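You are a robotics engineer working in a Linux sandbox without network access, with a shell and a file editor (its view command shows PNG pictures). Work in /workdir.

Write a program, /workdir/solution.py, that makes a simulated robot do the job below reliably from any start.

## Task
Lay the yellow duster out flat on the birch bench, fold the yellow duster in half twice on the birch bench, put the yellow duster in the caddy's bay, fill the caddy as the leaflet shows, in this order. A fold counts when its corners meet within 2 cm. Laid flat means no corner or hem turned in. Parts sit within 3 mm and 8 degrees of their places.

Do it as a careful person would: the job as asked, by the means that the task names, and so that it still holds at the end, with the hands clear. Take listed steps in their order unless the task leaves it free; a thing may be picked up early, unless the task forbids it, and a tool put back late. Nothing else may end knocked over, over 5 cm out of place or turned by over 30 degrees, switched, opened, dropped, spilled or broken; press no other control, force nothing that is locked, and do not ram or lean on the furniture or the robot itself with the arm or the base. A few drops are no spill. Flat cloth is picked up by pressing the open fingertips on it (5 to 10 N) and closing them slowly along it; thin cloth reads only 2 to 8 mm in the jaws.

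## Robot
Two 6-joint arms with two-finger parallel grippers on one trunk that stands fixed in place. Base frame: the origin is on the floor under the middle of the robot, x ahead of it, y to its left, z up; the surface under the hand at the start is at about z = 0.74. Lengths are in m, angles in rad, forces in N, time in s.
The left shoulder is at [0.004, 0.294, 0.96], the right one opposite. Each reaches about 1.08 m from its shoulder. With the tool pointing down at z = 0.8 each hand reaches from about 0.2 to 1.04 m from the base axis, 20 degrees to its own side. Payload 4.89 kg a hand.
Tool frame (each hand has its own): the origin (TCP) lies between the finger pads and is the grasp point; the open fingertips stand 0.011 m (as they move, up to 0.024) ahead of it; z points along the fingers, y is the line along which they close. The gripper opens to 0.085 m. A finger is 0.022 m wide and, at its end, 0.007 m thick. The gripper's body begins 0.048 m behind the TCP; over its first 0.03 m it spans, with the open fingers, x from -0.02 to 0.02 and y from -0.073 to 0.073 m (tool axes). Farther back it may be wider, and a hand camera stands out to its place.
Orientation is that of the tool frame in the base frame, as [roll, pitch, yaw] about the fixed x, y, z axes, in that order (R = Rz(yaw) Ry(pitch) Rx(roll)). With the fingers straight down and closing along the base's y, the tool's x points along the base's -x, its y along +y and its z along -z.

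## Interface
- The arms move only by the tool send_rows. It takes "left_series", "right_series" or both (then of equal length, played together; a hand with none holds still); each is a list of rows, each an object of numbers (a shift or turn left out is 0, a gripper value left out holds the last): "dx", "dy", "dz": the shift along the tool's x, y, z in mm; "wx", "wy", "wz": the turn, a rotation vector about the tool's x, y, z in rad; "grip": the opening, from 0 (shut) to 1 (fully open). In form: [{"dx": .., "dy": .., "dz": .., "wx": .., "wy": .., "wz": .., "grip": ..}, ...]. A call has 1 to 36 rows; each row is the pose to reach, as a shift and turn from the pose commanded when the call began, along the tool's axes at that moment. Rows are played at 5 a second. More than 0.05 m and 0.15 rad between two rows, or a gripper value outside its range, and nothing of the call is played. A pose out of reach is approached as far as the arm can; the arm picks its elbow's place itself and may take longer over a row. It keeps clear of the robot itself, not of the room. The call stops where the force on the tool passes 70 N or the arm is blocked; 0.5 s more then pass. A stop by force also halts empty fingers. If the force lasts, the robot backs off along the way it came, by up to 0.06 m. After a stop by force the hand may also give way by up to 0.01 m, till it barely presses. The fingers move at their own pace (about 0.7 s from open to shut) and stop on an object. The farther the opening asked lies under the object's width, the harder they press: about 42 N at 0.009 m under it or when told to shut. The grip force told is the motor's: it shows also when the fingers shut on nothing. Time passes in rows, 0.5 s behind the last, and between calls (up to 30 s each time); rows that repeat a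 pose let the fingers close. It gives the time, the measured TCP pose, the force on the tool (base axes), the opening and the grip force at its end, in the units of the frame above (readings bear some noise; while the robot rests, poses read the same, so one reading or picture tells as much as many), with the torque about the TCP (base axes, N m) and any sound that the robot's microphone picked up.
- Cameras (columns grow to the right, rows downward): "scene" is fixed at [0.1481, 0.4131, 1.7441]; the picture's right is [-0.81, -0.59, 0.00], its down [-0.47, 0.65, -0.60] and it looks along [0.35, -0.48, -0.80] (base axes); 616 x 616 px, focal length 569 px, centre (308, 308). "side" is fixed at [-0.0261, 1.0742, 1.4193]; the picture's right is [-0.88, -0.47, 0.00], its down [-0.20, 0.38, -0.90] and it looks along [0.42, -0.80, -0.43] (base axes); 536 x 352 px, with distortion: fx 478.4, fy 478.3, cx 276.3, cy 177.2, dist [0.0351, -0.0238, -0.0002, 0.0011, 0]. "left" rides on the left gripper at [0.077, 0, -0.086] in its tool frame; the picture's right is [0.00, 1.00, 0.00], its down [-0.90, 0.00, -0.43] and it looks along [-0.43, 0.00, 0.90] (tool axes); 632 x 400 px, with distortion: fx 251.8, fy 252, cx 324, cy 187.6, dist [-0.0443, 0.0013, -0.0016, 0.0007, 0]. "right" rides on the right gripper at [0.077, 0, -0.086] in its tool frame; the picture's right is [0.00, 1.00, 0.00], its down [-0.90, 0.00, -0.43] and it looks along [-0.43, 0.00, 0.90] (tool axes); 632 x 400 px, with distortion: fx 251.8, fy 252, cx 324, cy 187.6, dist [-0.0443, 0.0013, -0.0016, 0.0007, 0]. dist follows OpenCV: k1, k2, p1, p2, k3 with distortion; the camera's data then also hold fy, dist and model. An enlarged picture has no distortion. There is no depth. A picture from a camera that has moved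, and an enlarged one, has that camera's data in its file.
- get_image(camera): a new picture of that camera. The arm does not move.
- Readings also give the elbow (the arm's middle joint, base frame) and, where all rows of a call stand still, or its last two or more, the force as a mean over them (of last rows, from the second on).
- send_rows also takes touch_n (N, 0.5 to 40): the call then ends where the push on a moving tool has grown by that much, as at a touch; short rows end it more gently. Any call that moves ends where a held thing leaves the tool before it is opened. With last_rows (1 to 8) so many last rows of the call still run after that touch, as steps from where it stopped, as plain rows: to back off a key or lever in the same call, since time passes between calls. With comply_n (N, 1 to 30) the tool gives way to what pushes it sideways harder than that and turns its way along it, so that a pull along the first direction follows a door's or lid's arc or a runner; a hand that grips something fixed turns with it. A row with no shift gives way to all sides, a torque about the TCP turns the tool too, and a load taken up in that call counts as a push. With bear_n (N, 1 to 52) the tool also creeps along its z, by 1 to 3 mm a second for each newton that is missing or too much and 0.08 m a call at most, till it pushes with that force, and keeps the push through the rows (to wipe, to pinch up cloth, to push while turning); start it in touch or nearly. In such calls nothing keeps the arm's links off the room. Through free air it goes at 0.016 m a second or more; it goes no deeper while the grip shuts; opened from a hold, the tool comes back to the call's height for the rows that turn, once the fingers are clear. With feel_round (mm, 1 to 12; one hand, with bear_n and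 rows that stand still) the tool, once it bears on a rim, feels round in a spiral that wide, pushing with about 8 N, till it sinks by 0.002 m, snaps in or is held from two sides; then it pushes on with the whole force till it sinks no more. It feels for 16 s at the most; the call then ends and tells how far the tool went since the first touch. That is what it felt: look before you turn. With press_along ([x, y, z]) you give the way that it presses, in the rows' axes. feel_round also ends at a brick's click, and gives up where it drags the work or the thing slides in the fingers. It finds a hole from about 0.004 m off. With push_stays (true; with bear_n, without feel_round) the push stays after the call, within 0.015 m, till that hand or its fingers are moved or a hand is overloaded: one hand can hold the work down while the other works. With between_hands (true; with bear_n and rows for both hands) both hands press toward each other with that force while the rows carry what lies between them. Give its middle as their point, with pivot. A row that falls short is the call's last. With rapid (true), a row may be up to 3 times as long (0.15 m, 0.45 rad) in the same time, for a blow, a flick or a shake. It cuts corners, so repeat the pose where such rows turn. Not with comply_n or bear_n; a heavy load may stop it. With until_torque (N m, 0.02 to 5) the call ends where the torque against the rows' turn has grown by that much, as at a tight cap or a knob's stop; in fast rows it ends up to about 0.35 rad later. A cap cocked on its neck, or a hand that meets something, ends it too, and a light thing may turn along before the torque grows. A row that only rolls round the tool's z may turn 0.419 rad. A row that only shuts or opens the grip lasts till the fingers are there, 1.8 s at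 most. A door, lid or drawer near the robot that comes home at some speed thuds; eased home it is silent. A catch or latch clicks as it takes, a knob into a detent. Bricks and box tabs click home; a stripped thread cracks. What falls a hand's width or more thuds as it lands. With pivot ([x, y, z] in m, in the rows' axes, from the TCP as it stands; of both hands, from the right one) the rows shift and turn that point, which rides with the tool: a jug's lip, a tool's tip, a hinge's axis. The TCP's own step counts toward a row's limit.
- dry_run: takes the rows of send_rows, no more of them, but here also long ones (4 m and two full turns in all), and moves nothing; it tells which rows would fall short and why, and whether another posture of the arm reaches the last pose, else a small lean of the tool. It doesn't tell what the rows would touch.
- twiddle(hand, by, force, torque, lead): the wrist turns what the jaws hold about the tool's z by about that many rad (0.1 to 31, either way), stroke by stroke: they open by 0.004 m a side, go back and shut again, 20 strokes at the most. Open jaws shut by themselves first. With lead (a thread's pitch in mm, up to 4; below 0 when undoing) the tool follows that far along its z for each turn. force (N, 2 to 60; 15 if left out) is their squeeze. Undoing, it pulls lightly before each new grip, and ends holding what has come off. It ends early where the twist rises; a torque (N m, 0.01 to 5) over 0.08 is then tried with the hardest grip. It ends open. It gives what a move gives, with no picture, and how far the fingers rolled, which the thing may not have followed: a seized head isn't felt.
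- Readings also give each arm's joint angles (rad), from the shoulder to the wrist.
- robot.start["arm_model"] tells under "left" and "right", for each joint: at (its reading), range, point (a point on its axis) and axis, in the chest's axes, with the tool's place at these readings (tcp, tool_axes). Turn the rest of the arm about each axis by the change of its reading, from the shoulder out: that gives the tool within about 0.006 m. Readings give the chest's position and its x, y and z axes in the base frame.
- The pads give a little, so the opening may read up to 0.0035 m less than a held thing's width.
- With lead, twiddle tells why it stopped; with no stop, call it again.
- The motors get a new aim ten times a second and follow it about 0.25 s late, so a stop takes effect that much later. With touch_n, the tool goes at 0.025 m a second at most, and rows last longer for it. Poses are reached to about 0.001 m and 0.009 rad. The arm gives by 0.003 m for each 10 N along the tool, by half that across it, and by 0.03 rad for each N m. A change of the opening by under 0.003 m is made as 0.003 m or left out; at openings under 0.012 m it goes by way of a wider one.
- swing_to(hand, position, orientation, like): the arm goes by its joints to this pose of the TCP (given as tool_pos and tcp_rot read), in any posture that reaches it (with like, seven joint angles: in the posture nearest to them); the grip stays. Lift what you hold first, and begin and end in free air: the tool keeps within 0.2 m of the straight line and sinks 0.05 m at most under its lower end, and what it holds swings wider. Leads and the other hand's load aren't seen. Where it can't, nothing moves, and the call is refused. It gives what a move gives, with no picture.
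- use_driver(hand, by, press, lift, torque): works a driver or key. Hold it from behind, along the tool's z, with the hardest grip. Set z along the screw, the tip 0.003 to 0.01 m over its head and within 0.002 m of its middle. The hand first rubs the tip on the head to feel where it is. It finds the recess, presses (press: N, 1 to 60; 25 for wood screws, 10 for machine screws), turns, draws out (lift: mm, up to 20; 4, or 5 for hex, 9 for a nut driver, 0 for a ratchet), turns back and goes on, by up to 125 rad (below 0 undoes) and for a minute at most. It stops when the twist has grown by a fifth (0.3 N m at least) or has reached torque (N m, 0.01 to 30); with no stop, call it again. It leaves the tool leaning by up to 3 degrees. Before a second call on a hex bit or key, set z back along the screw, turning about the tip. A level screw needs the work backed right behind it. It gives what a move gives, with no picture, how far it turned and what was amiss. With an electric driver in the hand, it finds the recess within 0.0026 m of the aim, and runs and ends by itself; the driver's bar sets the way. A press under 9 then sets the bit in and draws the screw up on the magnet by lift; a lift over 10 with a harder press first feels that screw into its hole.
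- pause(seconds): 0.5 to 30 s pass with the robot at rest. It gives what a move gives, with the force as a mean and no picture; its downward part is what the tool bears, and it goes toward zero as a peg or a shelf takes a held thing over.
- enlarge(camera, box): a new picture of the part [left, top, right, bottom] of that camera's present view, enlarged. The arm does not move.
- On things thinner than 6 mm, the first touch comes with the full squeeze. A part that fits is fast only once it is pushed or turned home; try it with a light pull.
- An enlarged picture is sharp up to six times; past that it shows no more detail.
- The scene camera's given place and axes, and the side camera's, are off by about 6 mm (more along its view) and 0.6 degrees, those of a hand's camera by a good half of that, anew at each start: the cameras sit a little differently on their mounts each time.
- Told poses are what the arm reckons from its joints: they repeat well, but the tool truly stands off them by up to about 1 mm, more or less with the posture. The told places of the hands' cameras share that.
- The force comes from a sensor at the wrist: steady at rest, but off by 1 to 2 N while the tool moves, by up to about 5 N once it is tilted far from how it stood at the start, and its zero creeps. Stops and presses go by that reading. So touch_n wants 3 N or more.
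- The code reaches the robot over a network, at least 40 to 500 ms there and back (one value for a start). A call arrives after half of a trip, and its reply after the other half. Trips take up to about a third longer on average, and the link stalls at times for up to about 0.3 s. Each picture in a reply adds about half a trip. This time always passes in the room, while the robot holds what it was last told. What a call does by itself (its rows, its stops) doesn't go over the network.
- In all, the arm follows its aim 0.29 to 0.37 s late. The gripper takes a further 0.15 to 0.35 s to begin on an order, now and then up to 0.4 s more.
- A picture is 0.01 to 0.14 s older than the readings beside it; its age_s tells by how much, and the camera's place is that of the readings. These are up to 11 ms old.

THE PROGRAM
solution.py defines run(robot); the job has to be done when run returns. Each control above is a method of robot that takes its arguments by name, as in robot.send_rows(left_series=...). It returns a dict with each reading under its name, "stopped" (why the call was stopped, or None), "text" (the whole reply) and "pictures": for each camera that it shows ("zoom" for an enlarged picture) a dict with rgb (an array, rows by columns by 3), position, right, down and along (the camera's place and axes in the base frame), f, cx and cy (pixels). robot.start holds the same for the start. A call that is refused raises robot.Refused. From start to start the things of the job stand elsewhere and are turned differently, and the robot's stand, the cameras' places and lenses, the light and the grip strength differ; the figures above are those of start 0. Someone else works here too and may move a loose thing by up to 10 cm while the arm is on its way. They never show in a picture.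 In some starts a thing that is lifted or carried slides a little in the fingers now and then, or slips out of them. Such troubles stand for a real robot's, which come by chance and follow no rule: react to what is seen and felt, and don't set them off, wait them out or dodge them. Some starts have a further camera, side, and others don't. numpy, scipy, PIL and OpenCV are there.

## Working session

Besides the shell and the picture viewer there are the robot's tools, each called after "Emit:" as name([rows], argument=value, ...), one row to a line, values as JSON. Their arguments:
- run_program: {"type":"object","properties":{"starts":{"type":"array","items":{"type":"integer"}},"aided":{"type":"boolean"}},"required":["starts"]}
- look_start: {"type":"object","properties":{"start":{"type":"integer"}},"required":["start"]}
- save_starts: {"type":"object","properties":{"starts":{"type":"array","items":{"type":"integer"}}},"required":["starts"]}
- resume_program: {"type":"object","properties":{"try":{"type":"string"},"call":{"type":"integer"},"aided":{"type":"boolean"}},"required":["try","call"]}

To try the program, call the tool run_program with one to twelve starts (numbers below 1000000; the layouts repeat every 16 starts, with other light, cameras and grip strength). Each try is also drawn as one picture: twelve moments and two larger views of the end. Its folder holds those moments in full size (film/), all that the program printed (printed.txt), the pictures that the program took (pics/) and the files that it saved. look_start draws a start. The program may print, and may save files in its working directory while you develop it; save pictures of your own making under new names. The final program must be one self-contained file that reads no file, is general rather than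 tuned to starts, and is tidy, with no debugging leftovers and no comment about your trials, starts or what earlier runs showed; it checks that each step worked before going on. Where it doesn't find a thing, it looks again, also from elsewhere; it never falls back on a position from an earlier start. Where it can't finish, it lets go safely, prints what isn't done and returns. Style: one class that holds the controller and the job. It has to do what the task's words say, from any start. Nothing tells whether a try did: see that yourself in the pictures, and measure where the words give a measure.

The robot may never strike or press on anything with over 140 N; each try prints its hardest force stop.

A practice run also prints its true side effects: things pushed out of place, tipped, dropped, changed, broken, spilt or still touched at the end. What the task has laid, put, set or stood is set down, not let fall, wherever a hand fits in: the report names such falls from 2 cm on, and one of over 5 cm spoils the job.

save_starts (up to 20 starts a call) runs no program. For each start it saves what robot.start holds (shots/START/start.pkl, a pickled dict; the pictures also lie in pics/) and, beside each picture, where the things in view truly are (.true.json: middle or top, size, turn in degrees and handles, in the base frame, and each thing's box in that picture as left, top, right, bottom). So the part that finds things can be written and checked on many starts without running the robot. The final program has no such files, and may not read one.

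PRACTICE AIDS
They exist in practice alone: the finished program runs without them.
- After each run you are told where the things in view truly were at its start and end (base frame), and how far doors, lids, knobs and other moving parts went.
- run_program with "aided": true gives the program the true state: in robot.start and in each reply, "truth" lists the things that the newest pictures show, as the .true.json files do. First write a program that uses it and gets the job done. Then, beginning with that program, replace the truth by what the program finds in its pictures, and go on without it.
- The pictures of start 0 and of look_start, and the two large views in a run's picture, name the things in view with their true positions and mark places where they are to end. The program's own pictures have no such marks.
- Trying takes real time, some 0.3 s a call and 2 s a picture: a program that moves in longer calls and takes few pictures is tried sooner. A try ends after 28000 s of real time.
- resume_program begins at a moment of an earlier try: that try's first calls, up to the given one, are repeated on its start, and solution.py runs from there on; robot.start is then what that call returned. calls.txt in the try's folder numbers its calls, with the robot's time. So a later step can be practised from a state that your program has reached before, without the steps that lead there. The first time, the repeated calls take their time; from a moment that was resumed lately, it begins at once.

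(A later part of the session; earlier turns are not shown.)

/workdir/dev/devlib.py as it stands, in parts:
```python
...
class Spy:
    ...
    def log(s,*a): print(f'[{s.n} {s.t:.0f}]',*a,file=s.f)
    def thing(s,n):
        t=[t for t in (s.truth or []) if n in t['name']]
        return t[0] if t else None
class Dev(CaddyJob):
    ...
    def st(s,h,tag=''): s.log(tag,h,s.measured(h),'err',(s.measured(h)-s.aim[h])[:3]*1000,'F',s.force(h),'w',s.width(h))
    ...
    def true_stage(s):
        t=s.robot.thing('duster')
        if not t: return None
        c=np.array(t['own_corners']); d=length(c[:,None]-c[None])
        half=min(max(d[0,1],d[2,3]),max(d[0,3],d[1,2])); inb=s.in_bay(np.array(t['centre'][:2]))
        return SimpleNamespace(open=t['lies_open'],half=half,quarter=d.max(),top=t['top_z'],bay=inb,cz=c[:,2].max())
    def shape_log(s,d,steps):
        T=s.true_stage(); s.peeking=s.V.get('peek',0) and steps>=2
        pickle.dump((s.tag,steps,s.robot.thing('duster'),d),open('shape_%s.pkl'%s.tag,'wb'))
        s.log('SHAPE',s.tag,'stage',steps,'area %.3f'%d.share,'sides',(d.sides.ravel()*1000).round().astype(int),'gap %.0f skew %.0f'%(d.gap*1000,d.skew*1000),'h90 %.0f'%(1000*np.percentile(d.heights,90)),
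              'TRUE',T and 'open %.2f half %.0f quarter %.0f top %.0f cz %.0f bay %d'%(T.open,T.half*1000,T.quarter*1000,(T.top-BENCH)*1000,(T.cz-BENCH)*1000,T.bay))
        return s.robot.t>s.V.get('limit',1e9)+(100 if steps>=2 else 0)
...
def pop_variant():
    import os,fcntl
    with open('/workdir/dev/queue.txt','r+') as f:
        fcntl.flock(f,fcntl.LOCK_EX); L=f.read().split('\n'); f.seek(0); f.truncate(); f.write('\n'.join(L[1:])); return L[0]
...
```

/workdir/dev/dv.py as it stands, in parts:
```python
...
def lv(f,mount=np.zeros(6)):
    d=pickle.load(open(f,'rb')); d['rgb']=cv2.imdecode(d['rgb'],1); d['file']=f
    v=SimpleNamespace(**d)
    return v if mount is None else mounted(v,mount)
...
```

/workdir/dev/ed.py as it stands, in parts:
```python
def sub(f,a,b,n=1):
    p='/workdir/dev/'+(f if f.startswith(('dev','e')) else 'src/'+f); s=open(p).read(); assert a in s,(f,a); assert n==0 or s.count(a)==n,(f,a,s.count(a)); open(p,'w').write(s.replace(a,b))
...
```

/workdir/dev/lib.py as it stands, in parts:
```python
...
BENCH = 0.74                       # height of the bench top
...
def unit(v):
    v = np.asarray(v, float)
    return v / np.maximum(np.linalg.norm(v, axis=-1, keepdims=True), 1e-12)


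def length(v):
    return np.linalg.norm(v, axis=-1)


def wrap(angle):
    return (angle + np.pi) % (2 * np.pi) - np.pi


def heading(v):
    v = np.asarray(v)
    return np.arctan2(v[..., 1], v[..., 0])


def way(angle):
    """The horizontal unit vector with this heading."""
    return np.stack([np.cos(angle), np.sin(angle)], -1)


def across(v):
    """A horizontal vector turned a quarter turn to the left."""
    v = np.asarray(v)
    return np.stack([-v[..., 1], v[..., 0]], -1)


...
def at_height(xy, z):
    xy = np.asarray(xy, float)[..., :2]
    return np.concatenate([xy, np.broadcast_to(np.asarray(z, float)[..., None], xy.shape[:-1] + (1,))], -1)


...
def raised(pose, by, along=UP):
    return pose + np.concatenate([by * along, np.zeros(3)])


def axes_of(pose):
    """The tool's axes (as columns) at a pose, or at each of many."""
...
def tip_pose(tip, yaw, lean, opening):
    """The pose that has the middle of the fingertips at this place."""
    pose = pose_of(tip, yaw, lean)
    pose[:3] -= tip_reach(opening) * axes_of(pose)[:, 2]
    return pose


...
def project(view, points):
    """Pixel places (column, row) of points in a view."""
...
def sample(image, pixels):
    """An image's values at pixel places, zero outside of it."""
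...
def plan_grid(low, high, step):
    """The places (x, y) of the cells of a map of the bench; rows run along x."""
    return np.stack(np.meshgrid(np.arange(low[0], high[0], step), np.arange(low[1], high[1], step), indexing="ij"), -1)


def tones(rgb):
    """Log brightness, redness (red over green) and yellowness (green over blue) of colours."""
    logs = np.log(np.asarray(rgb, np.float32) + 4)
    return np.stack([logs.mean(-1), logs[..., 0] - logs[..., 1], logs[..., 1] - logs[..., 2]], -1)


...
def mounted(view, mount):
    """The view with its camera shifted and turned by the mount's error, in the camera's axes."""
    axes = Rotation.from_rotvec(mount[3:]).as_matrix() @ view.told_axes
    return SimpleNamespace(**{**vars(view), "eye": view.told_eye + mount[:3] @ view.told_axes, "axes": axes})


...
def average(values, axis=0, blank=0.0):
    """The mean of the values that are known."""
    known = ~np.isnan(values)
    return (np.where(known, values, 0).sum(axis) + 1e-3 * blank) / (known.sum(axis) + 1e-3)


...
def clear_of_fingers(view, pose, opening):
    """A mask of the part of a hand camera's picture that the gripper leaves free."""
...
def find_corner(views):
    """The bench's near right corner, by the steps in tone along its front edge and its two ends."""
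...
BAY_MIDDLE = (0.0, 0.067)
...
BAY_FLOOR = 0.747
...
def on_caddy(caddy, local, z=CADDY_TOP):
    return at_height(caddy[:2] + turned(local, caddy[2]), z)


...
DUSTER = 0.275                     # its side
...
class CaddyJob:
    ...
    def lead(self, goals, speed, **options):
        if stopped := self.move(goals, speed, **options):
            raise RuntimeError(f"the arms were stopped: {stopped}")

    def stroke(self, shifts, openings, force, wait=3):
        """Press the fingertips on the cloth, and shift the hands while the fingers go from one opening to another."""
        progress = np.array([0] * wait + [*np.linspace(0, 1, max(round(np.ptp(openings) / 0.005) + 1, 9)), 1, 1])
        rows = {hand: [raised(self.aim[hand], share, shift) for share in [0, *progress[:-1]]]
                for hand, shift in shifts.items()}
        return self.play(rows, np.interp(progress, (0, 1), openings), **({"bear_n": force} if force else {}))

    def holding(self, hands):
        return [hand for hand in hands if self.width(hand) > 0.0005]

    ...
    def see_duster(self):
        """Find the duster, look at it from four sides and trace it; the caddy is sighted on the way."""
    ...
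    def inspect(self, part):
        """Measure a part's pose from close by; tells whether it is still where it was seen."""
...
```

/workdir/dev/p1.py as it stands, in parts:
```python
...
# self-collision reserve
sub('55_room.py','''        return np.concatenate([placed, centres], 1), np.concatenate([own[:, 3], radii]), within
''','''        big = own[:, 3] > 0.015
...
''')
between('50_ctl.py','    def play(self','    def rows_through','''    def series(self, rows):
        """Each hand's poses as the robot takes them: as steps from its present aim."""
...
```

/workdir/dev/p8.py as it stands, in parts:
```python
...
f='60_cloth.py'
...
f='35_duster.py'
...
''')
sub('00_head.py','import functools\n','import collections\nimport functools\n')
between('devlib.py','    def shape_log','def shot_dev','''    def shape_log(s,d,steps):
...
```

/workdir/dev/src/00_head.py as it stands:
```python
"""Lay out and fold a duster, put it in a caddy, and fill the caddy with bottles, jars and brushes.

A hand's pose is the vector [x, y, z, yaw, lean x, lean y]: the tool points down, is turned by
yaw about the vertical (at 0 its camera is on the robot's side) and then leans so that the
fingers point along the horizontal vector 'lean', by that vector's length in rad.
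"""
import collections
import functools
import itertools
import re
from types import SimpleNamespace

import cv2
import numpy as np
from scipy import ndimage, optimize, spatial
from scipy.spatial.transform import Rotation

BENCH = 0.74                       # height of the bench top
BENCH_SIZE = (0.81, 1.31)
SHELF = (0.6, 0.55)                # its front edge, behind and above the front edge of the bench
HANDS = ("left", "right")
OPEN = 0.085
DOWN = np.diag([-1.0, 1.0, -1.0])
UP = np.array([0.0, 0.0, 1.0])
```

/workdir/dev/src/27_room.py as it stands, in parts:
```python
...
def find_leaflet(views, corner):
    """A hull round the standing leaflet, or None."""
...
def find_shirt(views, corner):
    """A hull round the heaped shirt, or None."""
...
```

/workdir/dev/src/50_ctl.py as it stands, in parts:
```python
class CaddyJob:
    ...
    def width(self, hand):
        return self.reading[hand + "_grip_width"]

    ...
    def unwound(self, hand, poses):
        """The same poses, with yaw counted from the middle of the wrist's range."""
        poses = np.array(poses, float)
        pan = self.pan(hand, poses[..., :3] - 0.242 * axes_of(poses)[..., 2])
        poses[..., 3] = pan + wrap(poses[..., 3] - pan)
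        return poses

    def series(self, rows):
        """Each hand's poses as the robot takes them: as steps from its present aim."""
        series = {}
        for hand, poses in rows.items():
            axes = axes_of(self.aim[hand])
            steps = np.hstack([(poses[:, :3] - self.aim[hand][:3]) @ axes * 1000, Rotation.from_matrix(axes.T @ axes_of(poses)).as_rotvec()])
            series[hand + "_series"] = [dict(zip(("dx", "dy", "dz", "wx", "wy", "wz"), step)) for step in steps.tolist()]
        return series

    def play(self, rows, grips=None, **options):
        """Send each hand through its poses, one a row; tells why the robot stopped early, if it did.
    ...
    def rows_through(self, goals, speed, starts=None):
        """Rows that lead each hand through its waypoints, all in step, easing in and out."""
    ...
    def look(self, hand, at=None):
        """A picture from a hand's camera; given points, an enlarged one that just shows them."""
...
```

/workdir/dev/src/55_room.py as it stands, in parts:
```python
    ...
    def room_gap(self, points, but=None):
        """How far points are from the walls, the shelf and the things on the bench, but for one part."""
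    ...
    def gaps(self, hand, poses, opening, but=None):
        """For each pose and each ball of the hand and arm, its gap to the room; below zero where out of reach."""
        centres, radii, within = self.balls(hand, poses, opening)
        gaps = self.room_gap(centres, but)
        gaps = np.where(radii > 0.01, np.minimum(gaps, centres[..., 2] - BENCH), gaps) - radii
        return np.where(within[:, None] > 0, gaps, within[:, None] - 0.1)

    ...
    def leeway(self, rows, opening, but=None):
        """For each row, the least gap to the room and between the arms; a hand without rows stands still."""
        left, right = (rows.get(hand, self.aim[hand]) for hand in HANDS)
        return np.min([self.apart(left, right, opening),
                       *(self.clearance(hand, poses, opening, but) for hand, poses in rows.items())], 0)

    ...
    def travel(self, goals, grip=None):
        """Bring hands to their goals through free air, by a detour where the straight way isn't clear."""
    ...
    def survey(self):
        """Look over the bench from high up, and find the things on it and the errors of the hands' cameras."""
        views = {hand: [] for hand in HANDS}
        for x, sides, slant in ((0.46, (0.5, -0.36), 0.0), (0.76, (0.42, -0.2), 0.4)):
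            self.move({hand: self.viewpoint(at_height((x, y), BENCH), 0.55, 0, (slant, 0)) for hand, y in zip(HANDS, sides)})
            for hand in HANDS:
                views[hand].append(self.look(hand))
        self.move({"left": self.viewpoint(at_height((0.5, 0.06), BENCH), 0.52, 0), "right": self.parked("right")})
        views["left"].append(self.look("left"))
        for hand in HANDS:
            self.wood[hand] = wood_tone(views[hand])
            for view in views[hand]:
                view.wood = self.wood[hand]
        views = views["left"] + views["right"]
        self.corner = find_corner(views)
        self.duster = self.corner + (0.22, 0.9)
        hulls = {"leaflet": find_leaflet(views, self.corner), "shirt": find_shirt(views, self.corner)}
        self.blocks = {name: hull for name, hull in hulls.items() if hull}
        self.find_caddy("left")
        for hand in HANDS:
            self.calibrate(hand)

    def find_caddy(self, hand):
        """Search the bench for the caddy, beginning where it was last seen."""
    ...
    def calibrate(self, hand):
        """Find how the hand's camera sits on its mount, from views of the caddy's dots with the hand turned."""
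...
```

View /workdir/v/a.png

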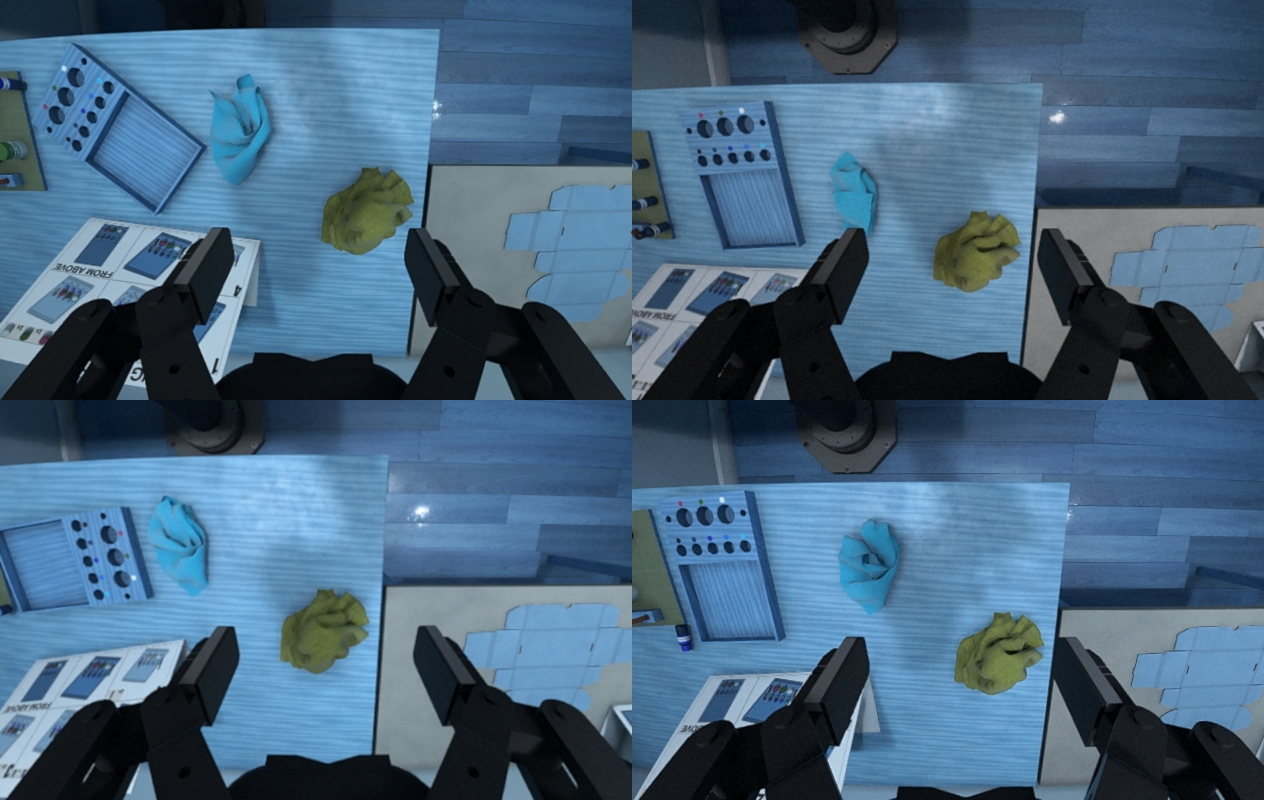

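```bash
cd /workdir/dev; cat e15.py; cat > ../solution.py <<'E'
import time
def run(robot):
    t=time.time()
    for _ in range(2): robot.pause(seconds=5)
    print(time.strftime('%T',time.gmtime(t)),time.strftime('%T',time.gmtime()))
E
```

```text
HALVES={'028_start15':(87,[[0.5143,0.5062],[0.3775,0.5091],[0.3817,0.232],[0.5167,0.232]]),'028_start4':(109,[[0.4347,0.4529],[0.4256,0.1715],[0.5626,0.1734],[0.5712,0.4469]]),'028_start2':(166,[[0.4615,0.447],[0.3268,0.447],[0.3304,0.173],[0.4665,0.1718]])}
def run(robot):
    line=pop_variant(); V=eval('dict(%s)'%line); org=V.get('org','028_start15'); call,corners=HALVES[org]
    j=Dev(robot,org,call); j.V=V; j.peeking=True; j.tag='it0'; j.log('VARIANT',line)
    try:
        j.carry(j.fold_plan(np.array(corners),V.get('deep',0)/1000,1))
        j.tag='it1'; d=j.see_duster(); j.shape_log(d,3)
        if j.true_stage().quarter<0.035:
            j.stow(d,0); j.tag='it2'; d=j.see_duster(); j.shape_log(d,4)
    except Exception as e:
        import traceback; j.log(traceback.format_exc()[-600:])
```

Emit:
resume_program(try="045_start119", call=1, aided=true)

```text
start 119: the program ran to its end; ended at 14 s after 2 calls; force stops 0; side effects: none; picture: runs/046_start119/film.png
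truly, at the start (base frame, m): yellow duster middle [0.557, 0.267, 0.754], its own corners [[0.544, 0.231, 0.741], [0.465, 0.274, 0.741], [0.483, 0.222, 0.767], [0.705, 0.248, 0.741]], 32% lying open; birch bench top [0.735, 0.07, 0.74], turned 90.0 degrees; caddy's bay top [0.479, -0.004, 0.747], turned 86.0 degrees; finishing caddy middle [0.546, -0.008, 0.754], turned 86.0 degrees; pine stain bottle middle [0.636, -0.187, 0.783], turned 86.0 degrees; cherry stain bottle middle [0.554, -0.138, 0.765], turned -174.0 degrees; mahogany stain bottle middle [0.574, -0.237, 0.783], turned -46.0 degrees; walnut stain bottle middle [0.682, -0.415, 0.752], turned -1.0 degrees; ebony stain bottle middle [0.483, -0.297, 0.783], turned 103.0 degrees; clear wax jar middle [0.492, -0.196, 0.772], turned -109.0 degrees; dark wax jar middle [0.559, -0.344, 0.772], turned -10.0 degrees; gilt cream jar middle [0.347, -0.201, 0.759], turned 86.0 degrees; stubby wax brush middle [0.637, -0.239, 0.81], turned -92.0 degrees; stubby wax brush middle [0.635, -0.303, 0.81], turned -92.0 degrees; stain board middle [0.531, -0.267, 0.756], turned -92.0 degrees; caddy leaflet middle [0.861, 0.074, 0.873], turned -86.0 degrees
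truly, at the end (base frame, m): yellow duster middle [0.557, 0.267, 0.754], its own corners [[0.544, 0.231, 0.741], [0.465, 0.274, 0.741], [0.483, 0.222, 0.767], [0.705, 0.248, 0.741]], 32% lying open; birch bench top [0.735, 0.07, 0.74], turned 90.0 degrees; caddy's bay top [0.479, -0.004, 0.747], turned 86.0 degrees; finishing caddy middle [0.546, -0.008, 0.754], turned 86.0 degrees; pine stain bottle middle [0.636, -0.187, 0.783], turned 86.0 degrees; cherry stain bottle middle [0.554, -0.138, 0.765], turned -174.0 degrees; mahogany stain bottle middle [0.574, -0.237, 0.783], turned -46.0 degrees; walnut stain bottle middle [0.682, -0.415, 0.752], turned -1.0 degrees; ebony stain bottle middle [0.483, -0.297, 0.783], turned 103.0 degrees; clear wax jar middle [0.492, -0.196, 0.772], turned -109.0 degrees; dark wax jar middle [0.559, -0.344, 0.772], turned -10.0 degrees; gilt cream jar middle [0.347, -0.201, 0.759], turned 86.0 degrees; stubby wax brush middle [0.637, -0.239, 0.81], turned -92.0 degrees; stubby wax brush middle [0.635, -0.303, 0.81], turned -92.0 degrees
01:52:40 01:52:55
```

Emit:
resume_program(try="045_start118", call=1, aided=true)

```text
start 118: the program ran to its end; ended at 14 s after 2 calls; force stops 0; side effects: none; picture: runs/047_start118/film.png
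truly, at the start (base frame, m): yellow duster middle [0.546, 0.308, 0.755], its own corners [[0.557, 0.287, 0.741], [0.465, 0.302, 0.77], [0.462, 0.249, 0.755], [0.666, 0.28, 0.741]], 31% lying open; birch bench top [0.685, 0.07, 0.74], turned 90.0 degrees; caddy's bay top [0.553, 0.011, 0.747], turned -99.0 degrees; finishing caddy middle [0.487, 0.022, 0.754], turned -99.0 degrees; pine stain bottle middle [0.443, -0.336, 0.783], turned -147.0 degrees; cherry stain bottle middle [0.532, -0.347, 0.783], turned 83.0 degrees; mahogany stain bottle middle [0.301, -0.175, 0.752], turned -97.0 degrees; walnut stain bottle middle [0.347, -0.28, 0.783], turned -76.0 degrees; ebony stain bottle middle [0.435, -0.182, 0.783], turned -122.0 degrees; clear wax jar middle [0.343, -0.344, 0.772], turned 28.0 degrees; dark wax jar middle [0.506, -0.255, 0.772], turned 28.0 degrees; gilt cream jar middle [0.42, -0.249, 0.772], turned 124.0 degrees; stubby wax brush middle [0.58, -0.238, 0.81], turned -90.0 degrees; stubby wax brush middle [0.58, -0.302, 0.81], turned -90.0 degrees; caddy leaflet middle [0.816, 0.001, 0.873], turned -82.0 degrees; stain board middle [0.475, -0.27, 0.756], turned -90.0 degrees
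truly, at the end (base frame, m): yellow duster middle [0.546, 0.308, 0.755], its own corners [[0.557, 0.287, 0.741], [0.465, 0.302, 0.77], [0.462, 0.249, 0.755], [0.666, 0.28, 0.741]], 31% lying open; birch bench top [0.685, 0.07, 0.74], turned 90.0 degrees; caddy's bay top [0.553, 0.011, 0.747], turned -99.0 degrees; finishing caddy middle [0.487, 0.022, 0.754], turned -99.0 degrees; pine stain bottle middle [0.443, -0.336, 0.783], turned -147.0 degrees; cherry stain bottle middle [0.532, -0.347, 0.783], turned 83.0 degrees; mahogany stain bottle middle [0.301, -0.175, 0.752], turned -97.0 degrees; walnut stain bottle middle [0.347, -0.28, 0.783], turned -76.0 degrees; ebony stain bottle middle [0.435, -0.182, 0.783], turned -122.0 degrees; clear wax jar middle [0.343, -0.344, 0.772], turned 28.0 degrees; dark wax jar middle [0.506, -0.255, 0.772], turned 28.0 degrees; gilt cream jar middle [0.42, -0.249, 0.772], turned 124.0 degrees; stubby wax brush middle [0.58, -0.238, 0.81], turned -90.0 degrees; stubby wax brush middle [0.58, -0.302, 0.81], turned -90.0 degrees; teal t-shirt middle [0.653, 0.595, 0.774], its own corners (two of the hem, then the upper outer ends) [[0.722, 0.595, 0.742], [0.666, 0.595, 0.741], [0.625, 0.689, 0.741], [0.712, 0.513, 0.745]], the middle of its top edge [0.562, 0.601, 0.741], 21% lying open
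01:54:06 01:54:21
```

```bash
cd /workdir/dev; cat src/20_cam.py | sed -n 1,65p; cat dv.py | head -30
```

```text
# ---------------------------------------------------------------- pictures

def project(view, points):
    """Pixel places (column, row) of points in a view."""
    local = (np.asarray(points, float) - view.eye) @ view.axes.T
    depth = np.maximum(local[..., 2], 1e-3)
    x, y = np.clip(local[..., 0] / depth, -2, 2), np.clip(local[..., 1] / depth, -2, 2)
    k1, k2, p1, p2, k3 = view.dist
    r2 = x * x + y * y
    gain = 1 + r2 * (k1 + r2 * (k2 + r2 * k3))
    u = x * gain + 2 * p1 * x * y + p2 * (r2 + 2 * x * x)
    v = y * gain + p1 * (r2 + 2 * y * y) + 2 * p2 * x * y
    return np.stack([u * view.focal[0], v * view.focal[1]], -1) + view.centre


def sample(image, pixels):
    """An image's values at pixel places, zero outside of it."""
    flat = np.asarray(pixels, np.float32).reshape(-1, 2)
    count = len(flat)
    grid = np.resize(flat, (count // 1024 + 1, 1024, 2))
    values = cv2.remap(image, grid, None, cv2.INTER_LINEAR).reshape((-1,) + image.shape[2:])
    return values[:count].reshape(np.shape(pixels)[:-1] + image.shape[2:])


def plan_grid(low, high, step):
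    """The places (x, y) of the cells of a map of the bench; rows run along x."""
    return np.stack(np.meshgrid(np.arange(low[0], high[0], step), np.arange(low[1], high[1], step), indexing="ij"), -1)


def tones(rgb):
    """Log brightness, redness (red over green) and yellowness (green over blue) of colours."""
    logs = np.log(np.asarray(rgb, np.float32) + 4)
    return np.stack([logs.mean(-1), logs[..., 0] - logs[..., 1], logs[..., 1] - logs[..., 2]], -1)


def height_map(views, grid, heights):
    """For each cell of a map, the height at which the grain of the surface agrees best between views, and how well."""
    greys = [np.log(view.rgb.astype(np.float32).sum(-1) + 12) for view in views]
    scores = []
    for height in heights:
        grains = []
        for view, grey in zip(views, greys):
            grain = sample(grey, project(view, at_height(grid, height)))
            grain = cv2.GaussianBlur(grain, (0, 0), 0.6) - cv2.GaussianBlur(grain, (0, 0), 2.0)
            grains.append(grain / np.sqrt(cv2.GaussianBlur(grain * grain, (0, 0), 2.2) + 1e-7))
        products = np.sum(grains, 0) ** 2 - np.sum(np.square(grains), 0)
        scores.append(cv2.GaussianBlur(products / (len(views) * (len(views) - 1)), (0, 0), 3.0))
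    weights = np.exp(25 * (scores - np.max(scores, 0))) * (np.abs(heights[:, None, None] - heights[np.argmax(scores, 0)]) < 0.003)
    return np.tensordot(heights, weights, 1) / weights.sum(0), np.max(scores, 0)


def mounted(view, mount):
    """The view with its camera shifted and turned by the mount's error, in the camera's axes."""
    axes = Rotation.from_rotvec(mount[3:]).as_matrix() @ view.told_axes
    return SimpleNamespace(**{**vars(view), "eye": view.told_eye + mount[:3] @ view.told_axes, "axes": axes})


def view_from(picture):
    left, _, right = np.linalg.svd(np.array([picture["right"], picture["down"], picture["along"]], float))
    return SimpleNamespace(rgb=np.ascontiguousarray(picture["rgb"]), told_eye=np.array(picture["position"], float),
                           told_axes=left @ right, focal=(picture["f"], picture.get("fy", picture["f"])),
                           centre=np.array([picture["cx"], picture["cy"]]) - 0.5,
                           dist=np.array(picture.get("dist", np.zeros(5)), float))
from lib import *
import pickle,glob,sys,json,time
sys.path.append('/workdir'); from mont import mont
np.set_printoptions(precision=4,suppress=True,linewidth=200)
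def lv(f,mount=np.zeros(6)):
    d=pickle.load(open(f,'rb')); d['rgb']=cv2.imdecode(d['rgb'],1); d['file']=f
    v=SimpleNamespace(**d)
    return v if mount is None else mounted(v,mount)
def views(d,tag=None,mount=None):
    V=[lv(f,mount) for f in sorted(glob.glob(f'/workdir/runs/{d}/view*.pkl'))]
    return [v for v in V if tag is None or v.tag==tag]
def bgr(v): return np.ascontiguousarray((v.rgb if hasattr(v,'rgb') else v)[...,::-1])
def thing(v,n):
    t=[t for t in v.truth if n in t['name']]; return t[0] if t else None
def show(ims,cols,labels=None,out='a',maxw=1900):
    w=max(i.shape[1] for i in ims); mont(ims,cols,f'/workdir/v/{out}.png',min(1,maxw/cols/w),labels)
```

```bash
cd /workdir/dev; cat > t46.py <<'E'
from dv import *
np.set_printoptions(precision=1)
for d in sorted(glob.glob('/workdir/runs/045_*')):
    fs=sorted(glob.glob(d+'/view*.pkl'))[:16]; V=[lv(f,None) for f in fs]; S=V[-1].state
    b=[t for v in V for t in v.truth or [] if 'bench' in t['name']][0]; c=np.array(b['top'][:2])-[.405,.655]
    W=[]
    for v in V[:5]:
        v=mounted(v,S['mounts'][v.hand]); v.wood=S['wood'][v.hand]; v.clear=clear_of_fingers(v,v.pose,v.opening); W.append(v)
    def steps(places, normal):
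        found = []
        for view in W:
            inner, outer = (project(view, at_height(places + side * np.array(normal), BENCH)) for side in (0.005, -0.005))
            seen = (sample(view.clear, inner) == 255) & (sample(view.clear, outer) == 255)
            step = (tones(sample(view.rgb, inner)) - tones(sample(view.rgb, outer))) @ (1, 0, 3)
            found.append(np.where(seen, step, np.nan))
        return ndimage.gaussian_filter1d(average(np.concatenate(found, 1), 1), 2.5)
    g=plan_grid(c+(0.02,1.28),c+(0.25,1.34),0.001).swapaxes(0,1)[:,::3]
    g2=plan_grid(c+(-0.03,0.8),c+(0.03,1.28),0.001)[:,::3]
    print(d[-3:],(S['corner']-c)*1000,(find_corner(W)-c)*1000,'left %.1f'%((g[np.argmax(steps(g,(0,-1))),0,1]-c[1]-1.31)*1000),'front %.1f'%((g2[np.argmax(steps(g2,(1,0))),0,0]-c[0])*1000))
E
python3 t46.py
```

```text
112 [-6.  5.] [-8.  3.] left 5.0 front -8.0
113 [-6. -3.] [-4.  1.] left 4.0 front -6.0
114 [-2.  7.] [-6.  1.] left 3.0 front -6.0
115 [-10.  11.] [-6.  3.] left 5.0 front -6.0
116 [-4.  5.] [-6.  5.] left 8.0 front -6.0
117 [-2. -1.] [-4.  1.] left 3.0 front -6.0
118 [-6.  3.] [-6.  3.] left 5.0 front -8.0
119 [-10.   1.] [-8.  3.] left 5.0 front -7.0
120 [-6.  5.] [-6.  1.] left 4.0 front -6.0
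121 [-4. 13.] [-6.  5.] left 8.0 front -8.0
122 [-4.  5.] [-4.  3.] left 5.0 front -6.0
123 [0. 3.] [-6.  1.] left 4.0 front -6.0
```

```bash
cd /workdir/dev; cat > t46.py <<'E'
from dv import *
import lib,inspect
np.set_printoptions(precision=1)
src=inspect.getsource(find_corner)
F=[]
for a,b in ((0.005,2.5),(0.003,1.5),(0.002,1.0)):
    exec(src.replace('(0.005, -0.005)','(%s,-%s)'%(a,a)).replace(', 2.5)',', %s)'%b),vars(lib)); F.append(lib.find_corner)
for d in sorted(glob.glob('/workdir/runs/045_*')+glob.glob('/workdir/runs/015_*')):
    fs=sorted(glob.glob(d+'/view*.pkl'))[:16]; V=[lv(f,None) for f in fs]; S=V[-1].state
    b=[t for v in V for t in v.truth or [] if 'bench' in t['name']][0]; c=np.array(b['top'][:2])-[.405,.655]
    W=[]
    for v in V[:5]:
        v=mounted(v,S['mounts'][v.hand]); v.wood=S['wood'][v.hand]; v.clear=clear_of_fingers(v,v.pose,v.opening); W.append(v)
    print(d[-3:],(S['corner']-c)*1000,*[(f(W)-c)*1000 for f in F])
E
python3 t46.py; sed -n 1,40p src/25_paint.py
```

```text
t18 [-6.  3.] [-4.  1.] [-4.  1.] [-4.  1.]
t21 [-4.  3.] [-4.  3.] [-4.  1.] [-4.  1.]
t23 [-6. -1.] [-6.  1.] [-6.  1.] [-6.  1.]
t24 [-2.  5.] [-6.  3.] [-6.  3.] [-6.  3.]
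t27 [-8.  5.] [-6.  3.] [-6.  3.] [-2.  3.]
t28 [-6.  1.] [-4.  1.] [-4.  1.] [-4.  1.]
112 [-6.  5.] [-8.  3.] [-8.  1.] [-8.  1.]
113 [-6. -3.] [-4.  1.] [-4. -1.] [-6. -1.]
114 [-2.  7.] [-6.  1.] [-6. -1.] [-2. -1.]
115 [-10.  11.] [-6.  3.] [-6.  1.] [-6.  1.]
116 [-4.  5.] [-6.  5.] [-6.  5.] [-6.  5.]
117 [-2. -1.] [-4.  1.] [-4. -1.] [-4. -1.]
118 [-6.  3.] [-6.  3.] [-6.  1.] [-6.  1.]
119 [-10.   1.] [-8.  3.] [-8.  1.] [-8.  1.]
120 [-6.  5.] [-6.  1.] [-4.  1.] [-4.  1.]
121 [-4. 13.] [-6.  5.] [-6.  5.] [-6.  3.]
122 [-4.  5.] [-4.  3.] [-4.  3.] [-4.  3.]
123 [0. 3.] [-6.  1.] [-8. -1.] [-8. -1.]


# ---------------------------------------------------------------- colours

# Tones in full light as differences from the bench's, their spread, and the share of sheen that may lie on them.
PAINTS = {"wood": ((0.0, 0.0, 0.0), 0.035, 0.2),
          "board": ((-0.2, -0.35, -0.21), 0.04, 0.05),
          "shirt": ((-0.55, -0.7, -0.22), 0.08, 0.03),
          "duster": ((-0.25, 0.04, 0.68), 0.1, 0.0),
          "white": ((0.35, -0.14, -0.21), 0.035, 0.3),
          "cream": ((0.25, -0.13, -0.12), 0.035, 0.3),
          "amber": ((-1.25, 0.28, 0.25), 0.08, 0.06),
          "pine": ((-0.3, 0.06, 1.25), 0.08, 0.6),
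          "cherry": ((-0.6, 0.55, 0.9), 0.08, 0.6),
          "mahogany": ((-0.65, 1.1, -0.05), 0.08, 0.6),
          "walnut": ((-0.9, 0.3, 0.22), 0.06, 0.6),
          "ebony": ((-1.45, -0.16, -0.22), 0.05, 0.6),
          "dark": ((-0.7, -0.68, 0.16), 0.08, 0.4),
          "gilt": ((-0.5, 0.2, -0.92), 0.08, 0.6),
          "brush": ((-0.85, -0.45, -0.65), 0.1, 0.15)}
SHEEN = np.array([0.0, -0.17, -0.3])
SHADE = np.array([1.0, -0.06, -0.12])
TONE_LOW, TONE_STEP, TONE_CELLS = np.array([-3.3, -1.8, -1.4]), np.array([0.15, 0.025, 0.025]), np.array([32, 140, 140])


def tone_cells(tone):
    return tuple(np.moveaxis(np.clip(np.round((tone - TONE_LOW) / TONE_STEP), 0, TONE_CELLS - 1).astype(int), -1, 0))


@functools.cache
def paint_table(paint):
    """How likely the paint is to show each tone, in light or shade, with or without sheen."""
    tone, spread, gloss = PAINTS[paint]
    to_logs = np.array([[3, 3, 3], [2, -1, -1], [1, 1, -2]]) / 3
    lit = np.exp(2.2 * (tone + np.linspace(-0.9, 0.2, 60)[:, None, None] * SHADE) @ to_logs)
    sheen = gloss * np.linspace(0, 1, 200)[:, None] ** 5 * np.exp(2.2 * SHEEN @ to_logs)
    table = np.zeros(TONE_CELLS, np.float32)
    np.add.at(table, tone_cells(np.log(lit + sheen) / 2.2 @ np.linalg.inv(to_logs)), 1 / 12000)
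    return ndimage.gaussian_filter(table, np.array([0.17, spread, spread]) / TONE_STEP) / float(TONE_STEP.prod())
```

```bash
cd /workdir/dev; cp -r src src_bak5; cat ed.py; python3 - <<'E'
from ed import *
sub('27_room.py','(0.005, -0.005)','(0.003, -0.003)')
sub('27_room.py','1), 1), 2.5)','1), 1), 1.5)')
sub('55_room.py','''        gaps = np.where(radii > 0.01, np.minimum(gaps, centres[..., 2] - BENCH), gaps) - radii
''','''        x, y, z = np.moveaxis(centres - at_height(self.corner, BENCH), -1, 0)
        gaps = np.where(radii > 0.01, np.minimum(gaps, np.maximum(z, np.minimum(y - BENCH_SIZE[1], FREE_END - x))), gaps) - radii
''')
sub('00_head.py','''SHELF =''','''FREE_END = 0.25                    # so much of its left end has nothing beside it
SHELF =''')
sub('55_room.py','''        views = views["left"] + views["right"]
        self.corner = find_corner(views)
        self.duster = self.corner + (0.22, 0.9)
        hulls = {"leaflet": find_leaflet(views, self.corner), "shirt": find_shirt(views, self.corner)}
        self.blocks = {name: hull for name, hull in hulls.items() if hull}
        self.find_caddy("left")
        for hand in HANDS:
            self.calibrate(hand)
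''','''        self.map_room(views)
        self.find_caddy("left")
        for hand in HANDS:
            self.calibrate(hand)
        self.map_room(views)
        self.duster = self.corner + (0.22, 0.9)

    def map_room(self, views):
        views = [mounted(view, self.mount[hand]) for hand in HANDS for view in views[hand]]
        self.corner = find_corner(views)
        hulls = {"leaflet": find_leaflet(views, self.corner), "shirt": find_shirt(views, self.corner)}
        self.blocks = {name: hull for name, hull in hulls.items() if hull}
''')
sub('50_ctl.py','''            steps = np.hstack([(poses[:, :3] - self.aim[hand][:3]) @ axes * 1000, Rotation.from_matrix(axes.T @ axes_of(poses)).as_rotvec()])
''','''            turns = Rotation.from_matrix(axes.T @ axes_of(poses)).as_rotvec()
            for last, turn in zip(turns, turns[1:]):
                turn -= 2 * np.pi * unit(turn) * (length(turn - last) > np.pi)
            steps = np.hstack([(poses[:, :3] - self.aim[hand][:3]) @ axes * 1000, turns])
''')
E
cat > f1.py <<'E'
OVERHANG, BITE = 0.032, 0.02
class Edge(Dev):
    @staticmethod
    def from_left(duster):
        corners = np.roll(duster.corners, -np.argmax((duster.corners + np.roll(duster.corners, -1, 0))[:, 1]), 0)
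        return corners, across(unit(corners[0] - corners[1]))

    def slide_out(self, duster):
        corners, outward = self.from_left(duster)
        back = OVERHANG + 0.022
        start = tip_pose(at_height(corners[:2].mean(0) - back * outward, BENCH + 0.008), heading(outward), (0, 0), OPEN)
        end = tip_pose(at_height(self.corner + (0.105, BENCH_SIZE[1] + OVERHANG - back), BENCH + 0.008), np.pi / 2, (0, 0), OPEN)
        self.travel({"left": raised(start, 0.04)}, OPEN)
        self.lead({"left": start}, 0.08)
        rows = self.rows_through({"left": end}, 0.09)["left"]
        self.play({"left": [start] * 5 + [*rows, end]}, bear_n=self.V.get('sf', 4))
        self.st('left', 'slid')
        self.lead({"left": raised(self.aim["left"], 0.06)}, 0.12)
        self.duster = corners.mean(0) + end[:2] - start[:2]

    def take_edge(self, duster, thickness):
        corners, outward = self.from_left(duster)
        lean, opening = self.V.get('l1', 1.0), 0.035 + thickness
        tip, yaw = at_height(corners[:2].mean(0) - BITE * outward, BENCH + 0.003), heading(outward) - np.pi / 2
        shut = tip_pose(tip, yaw, -lean * outward, 0)
        wide = tip_pose(tip + (opening / 2 - thickness) * at_height(np.cos(lean) * outward, -np.sin(lean)), yaw, -lean * outward, opening)
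        before = raised(wide, -0.04, axes_of(wide)[:, 2])
        self.travel({"left": before}, opening)
        self.lead({"left": wide}, 0.06)
        self.peek('wide')
        self.stroke({"left": shut[:3] - wide[:3]}, (opening, 0), 0, 1)
        self.st('left', 'taken')
        self.peek('taken')
        return self.holding(["left"])

    def turn_over(self, duster):
        corners, outward = self.from_left(duster)
        inward = across(unit(corners[2] - corners[3]))
        first, last = self.aim["left"], tip_pose(at_height(corners[2:].mean(0) - BITE * inward, BENCH + 0.012), heading(inward) + np.pi / 2, -self.V.get('l2', 0.9) * inward, 0)
        tips = self.tips("left"), at_height(corners[2:].mean(0) - BITE * inward, BENCH + 0.012)
        poses = [tip_pose(tips[0] + (tips[1] - tips[0]) * (1 - np.cos(a)) / 2 + self.V.get('H', 0.095) * np.sin(a) * UP, first[3] + wrap(last[3] - first[3]) * a / np.pi,
                          first[4:] + (last[4:] - first[4:]) * np.clip(1.4 * a / np.pi - 0.2, 0, 1), 0) for a in np.linspace(0, np.pi, 13)[1:]]
        self.log('leeway', self.leeway({"left": np.array(poses)}, 0.012))
        for k in (0, 3, 6, 9):
            self.lead({"left": poses[k:k + 3]}, 0.1)
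            self.peek('arc%d' % k)
        self.release(inward)
        self.duster = corners[2:].mean(0) - DUSTER / 4 * inward

    def release(self, inward):
        pose = self.aim["left"]
        axes = axes_of(pose)
        self.stroke({"left": 0.005 * np.sign(axes[2, 1]) * axes[:, 1]}, (0, 0.016), 0, 0)
        self.lead({"left": [raised(self.aim["left"], -0.035, axes[:, 2]), raised(raised(self.aim["left"], -0.035, axes[:, 2]), 0.04)]}, 0.06)

    def peek(s, name):
        if not s.V.get('peek'): return
        tag = s.tag; s.tag = 'p' + name + tag; s.look('left'); s.tag = tag; s.corners_log(name)

    def corners_log(s, name):
        t = s.robot.thing('duster'); o = at_height(s.corner + (0, BENCH_SIZE[1]), BENCH)
        if t: s.log('C', name, ' '.join('(%.0f,%.0f,%.0f)' % tuple((np.array(p) - o) * 1000) for p in t['own_corners']), 'tips', ((s.tips('left') - o) * 1000).round(), 'w %.1f' % (s.width('left') * 1000))

    def see(s, tag, steps):
        s.tag = tag; d = s.see_duster(); s.shape_log(d, steps); s.corners_log(tag); s.log('   seen', ((d.corners - s.corner - (0, BENCH_SIZE[1])) * 1000).round().tolist()); return d

    def to_bay(self):
        hang, bay = DUSTER / 2 - BITE, on_caddy(self.caddy, BAY_MIDDLE)[:2]
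        held = self.aim["left"]
        self.lead({"left": [tip_pose(self.tips("left") + (0, dy, dz), held[3], lean * held[4:], 0) for dy, dz, lean in ((0, 0.04, 0.9), (-0.03, 0.12, 0.3), (-0.05, hang + 0.08, 0))]}, 0.12)
        self.peek('hang')
        ways = []
        for drag, turn, tilt in itertools.product(self.caddy[2] + np.arange(4) * np.pi / 2, (-1, 1), (0.9, 0.75, 0.6, 0.45)):
            for up in (0.012, 0.017, 0.022, 0.027):
                poses = self.unwound("left", [tip_pose(at_height(bay + (hang - DUSTER / 4 - back) * way(drag), BAY_FLOOR + height), drag + turn * np.pi / 2, -lean * way(drag), 0)
                     for back, height, lean in ((0.19, hang + 0.05, 0), (0.12, hang, tilt / 3), (0.06, 0.07, tilt), (0.02, 0.02 + up, tilt), (0, up, tilt))])
                tail = at_height(bay - 0.144 * way(drag) + np.linspace(-0.08, 0.08, 9)[:, None] * across(way(drag)), BENCH + 0.055)
                if min(self.leeway({"left": poses}, 0.02).min(), self.room_gap(tail).min() - 0.01) > 0.004:
                    ways.append((30 * up - tilt + 0.1 * turn + 0.03 * abs(poses[0][3]), drag, poses))
                    break
        cost, drag, poses = min(ways, key=lambda way: way[0])
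        self.log('bay', cost, drag, poses[-1], len(ways))
        self.travel({"left": raised(poses[0], 0.05)})
        self.lead({"left": poses[:2]}, 0.1); self.peek('sweep')
        self.lead({"left": poses[2:]}, 0.1); self.peek('laid')
        self.release(way(drag))
        self.duster = bay
E
cat > e20.py <<'E'
HALVES={'028_start15':87,'028_start4':109,'028_start2':166}
def run(robot):
    line=pop_variant(); V=eval('dict(%s)'%line); org=V.get('org','028_start15')
    j=Edge(robot,org,V.get('call',HALVES.get(org))); j.V=V; j.log('VARIANT',line)
    try:
        j.duster=np.array(V.get('at',(0.45,0.37)))
        d=j.see('it0',2); j.slide_out(d)
        d=j.see('it1',2)
        if j.take_edge(d,0.007):
            j.turn_over(d); d=j.see('it2',3)
            if j.true_stage().quarter<0.035:
                j.slide_out(d); d=j.see('it3',3)
                if j.take_edge(d,0.018):
                    j.to_bay(); j.see('it4',4)
    except Exception as e:
        import traceback; j.log(traceback.format_exc()[-900:])
E
./build.sh f1.py e20.py; echo "peek=1" > queue.txt; cat t12.py | head -40
```

```text
def sub(f,a,b,n=1):
    p='/workdir/dev/'+(f if f.startswith(('dev','e')) else 'src/'+f); s=open(p).read(); assert a in s,(f,a); assert n==0 or s.count(a)==n,(f,a,s.count(a)); open(p,'w').write(s.replace(a,b))
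def between(f,a,b,new):
    p='/workdir/dev/'+(f if f.startswith(('dev','e')) else 'src/'+f); s=open(p).read(); i=s.index(a); j=s.index(b,i+1) if b else len(s); open(p,'w').write(s[:i]+new+s[j:])
built 2016 lines 01:57:08
from dv import *
import os
exec(open('devlib.py').read())
class R:
    Refused=Exception
    def dry_run(s,**k): return dict(text='')
    def __init__(s,k):
        s.start=pickle.load(open(f'/workdir/shots/{k%16}/start.pkl','rb')); T={}
        for f in glob.glob(f'/workdir/shots/{k%16}/pics/*.true.json'):
            J=json.load(open(f)); J=J if isinstance(J,list) else [v for v in J.values() if isinstance(v,list)][0]
            for t in J: T[t['name']]=t
        s.start['truth']=list(T.values())
def fake(mid,yaw,a,b):
    c=mid+turned(np.array([(-a,-b),(a,-b),(a,b),(-a,b)])/2,yaw)
    o=np.vstack([np.linspace(p,q,int(length(q-p)/STRIDE),endpoint=False) for p,q in zip(c,np.roll(c,-1,0))])
    return SimpleNamespace(outline=o,thickness=np.full(len(o),.002),corners=c,tips=c)
if __name__=='__main__':
  for k in map(int,sys.argv[1:]):
    j=Dev(R(k)); j.log=lambda *a:0
    try: j.true_room()
    except Exception as e: print(k,'no truth',e); continue
    j.variant='E'; j.aim={h:j.parked(h) for h in HANDS}; out=[]; got=[]
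    def carry(p,*a): got.append(p); j.spine=p.drag; out.append('k%d c%.1f e%.2f s%s'%(p.courses.index(p.course),p.cost,p.end[0]-j.corner[0],list(p.splays.values())))
    j.carry=carry
    mid,yaw=np.array([j.corner[0]+.16,j.lane(.3,.295)]),0
    def T(f,*a):
        t=time.time()
        try: f(*a)
        except RuntimeError as e: out.append('FAIL')
        out[-1]+=' t%.0f'%(time.time()-t)
    F=fake(mid,yaw,.275,.275); n=len(F.outline)//4
    import lib
    for side in (0,):
        lib.find_hems=lambda d:[(1,side*n,(side+1)*n)]; j.one_hand_plans=lambda *a:[]
        T(j.spread,F,0)
    T(j.fold,F,0,0); p=got[-1]
    T(j.fold,fake(p.end[:2]-.058*way(p.drag),p.drag,.14,.28),0,1); p=got[-1]
    T(j.stow,fake(p.end[:2]-.048*way(p.drag),p.drag,.118,.14),0); out[-1]+=' drag %.1f tilt %.2f'%(got[-1].drag,got[-1].course[-1][2])
    print(k,j.corner,'lane',(mid-j.corner).round(2),'|',' | '.join(out))
```

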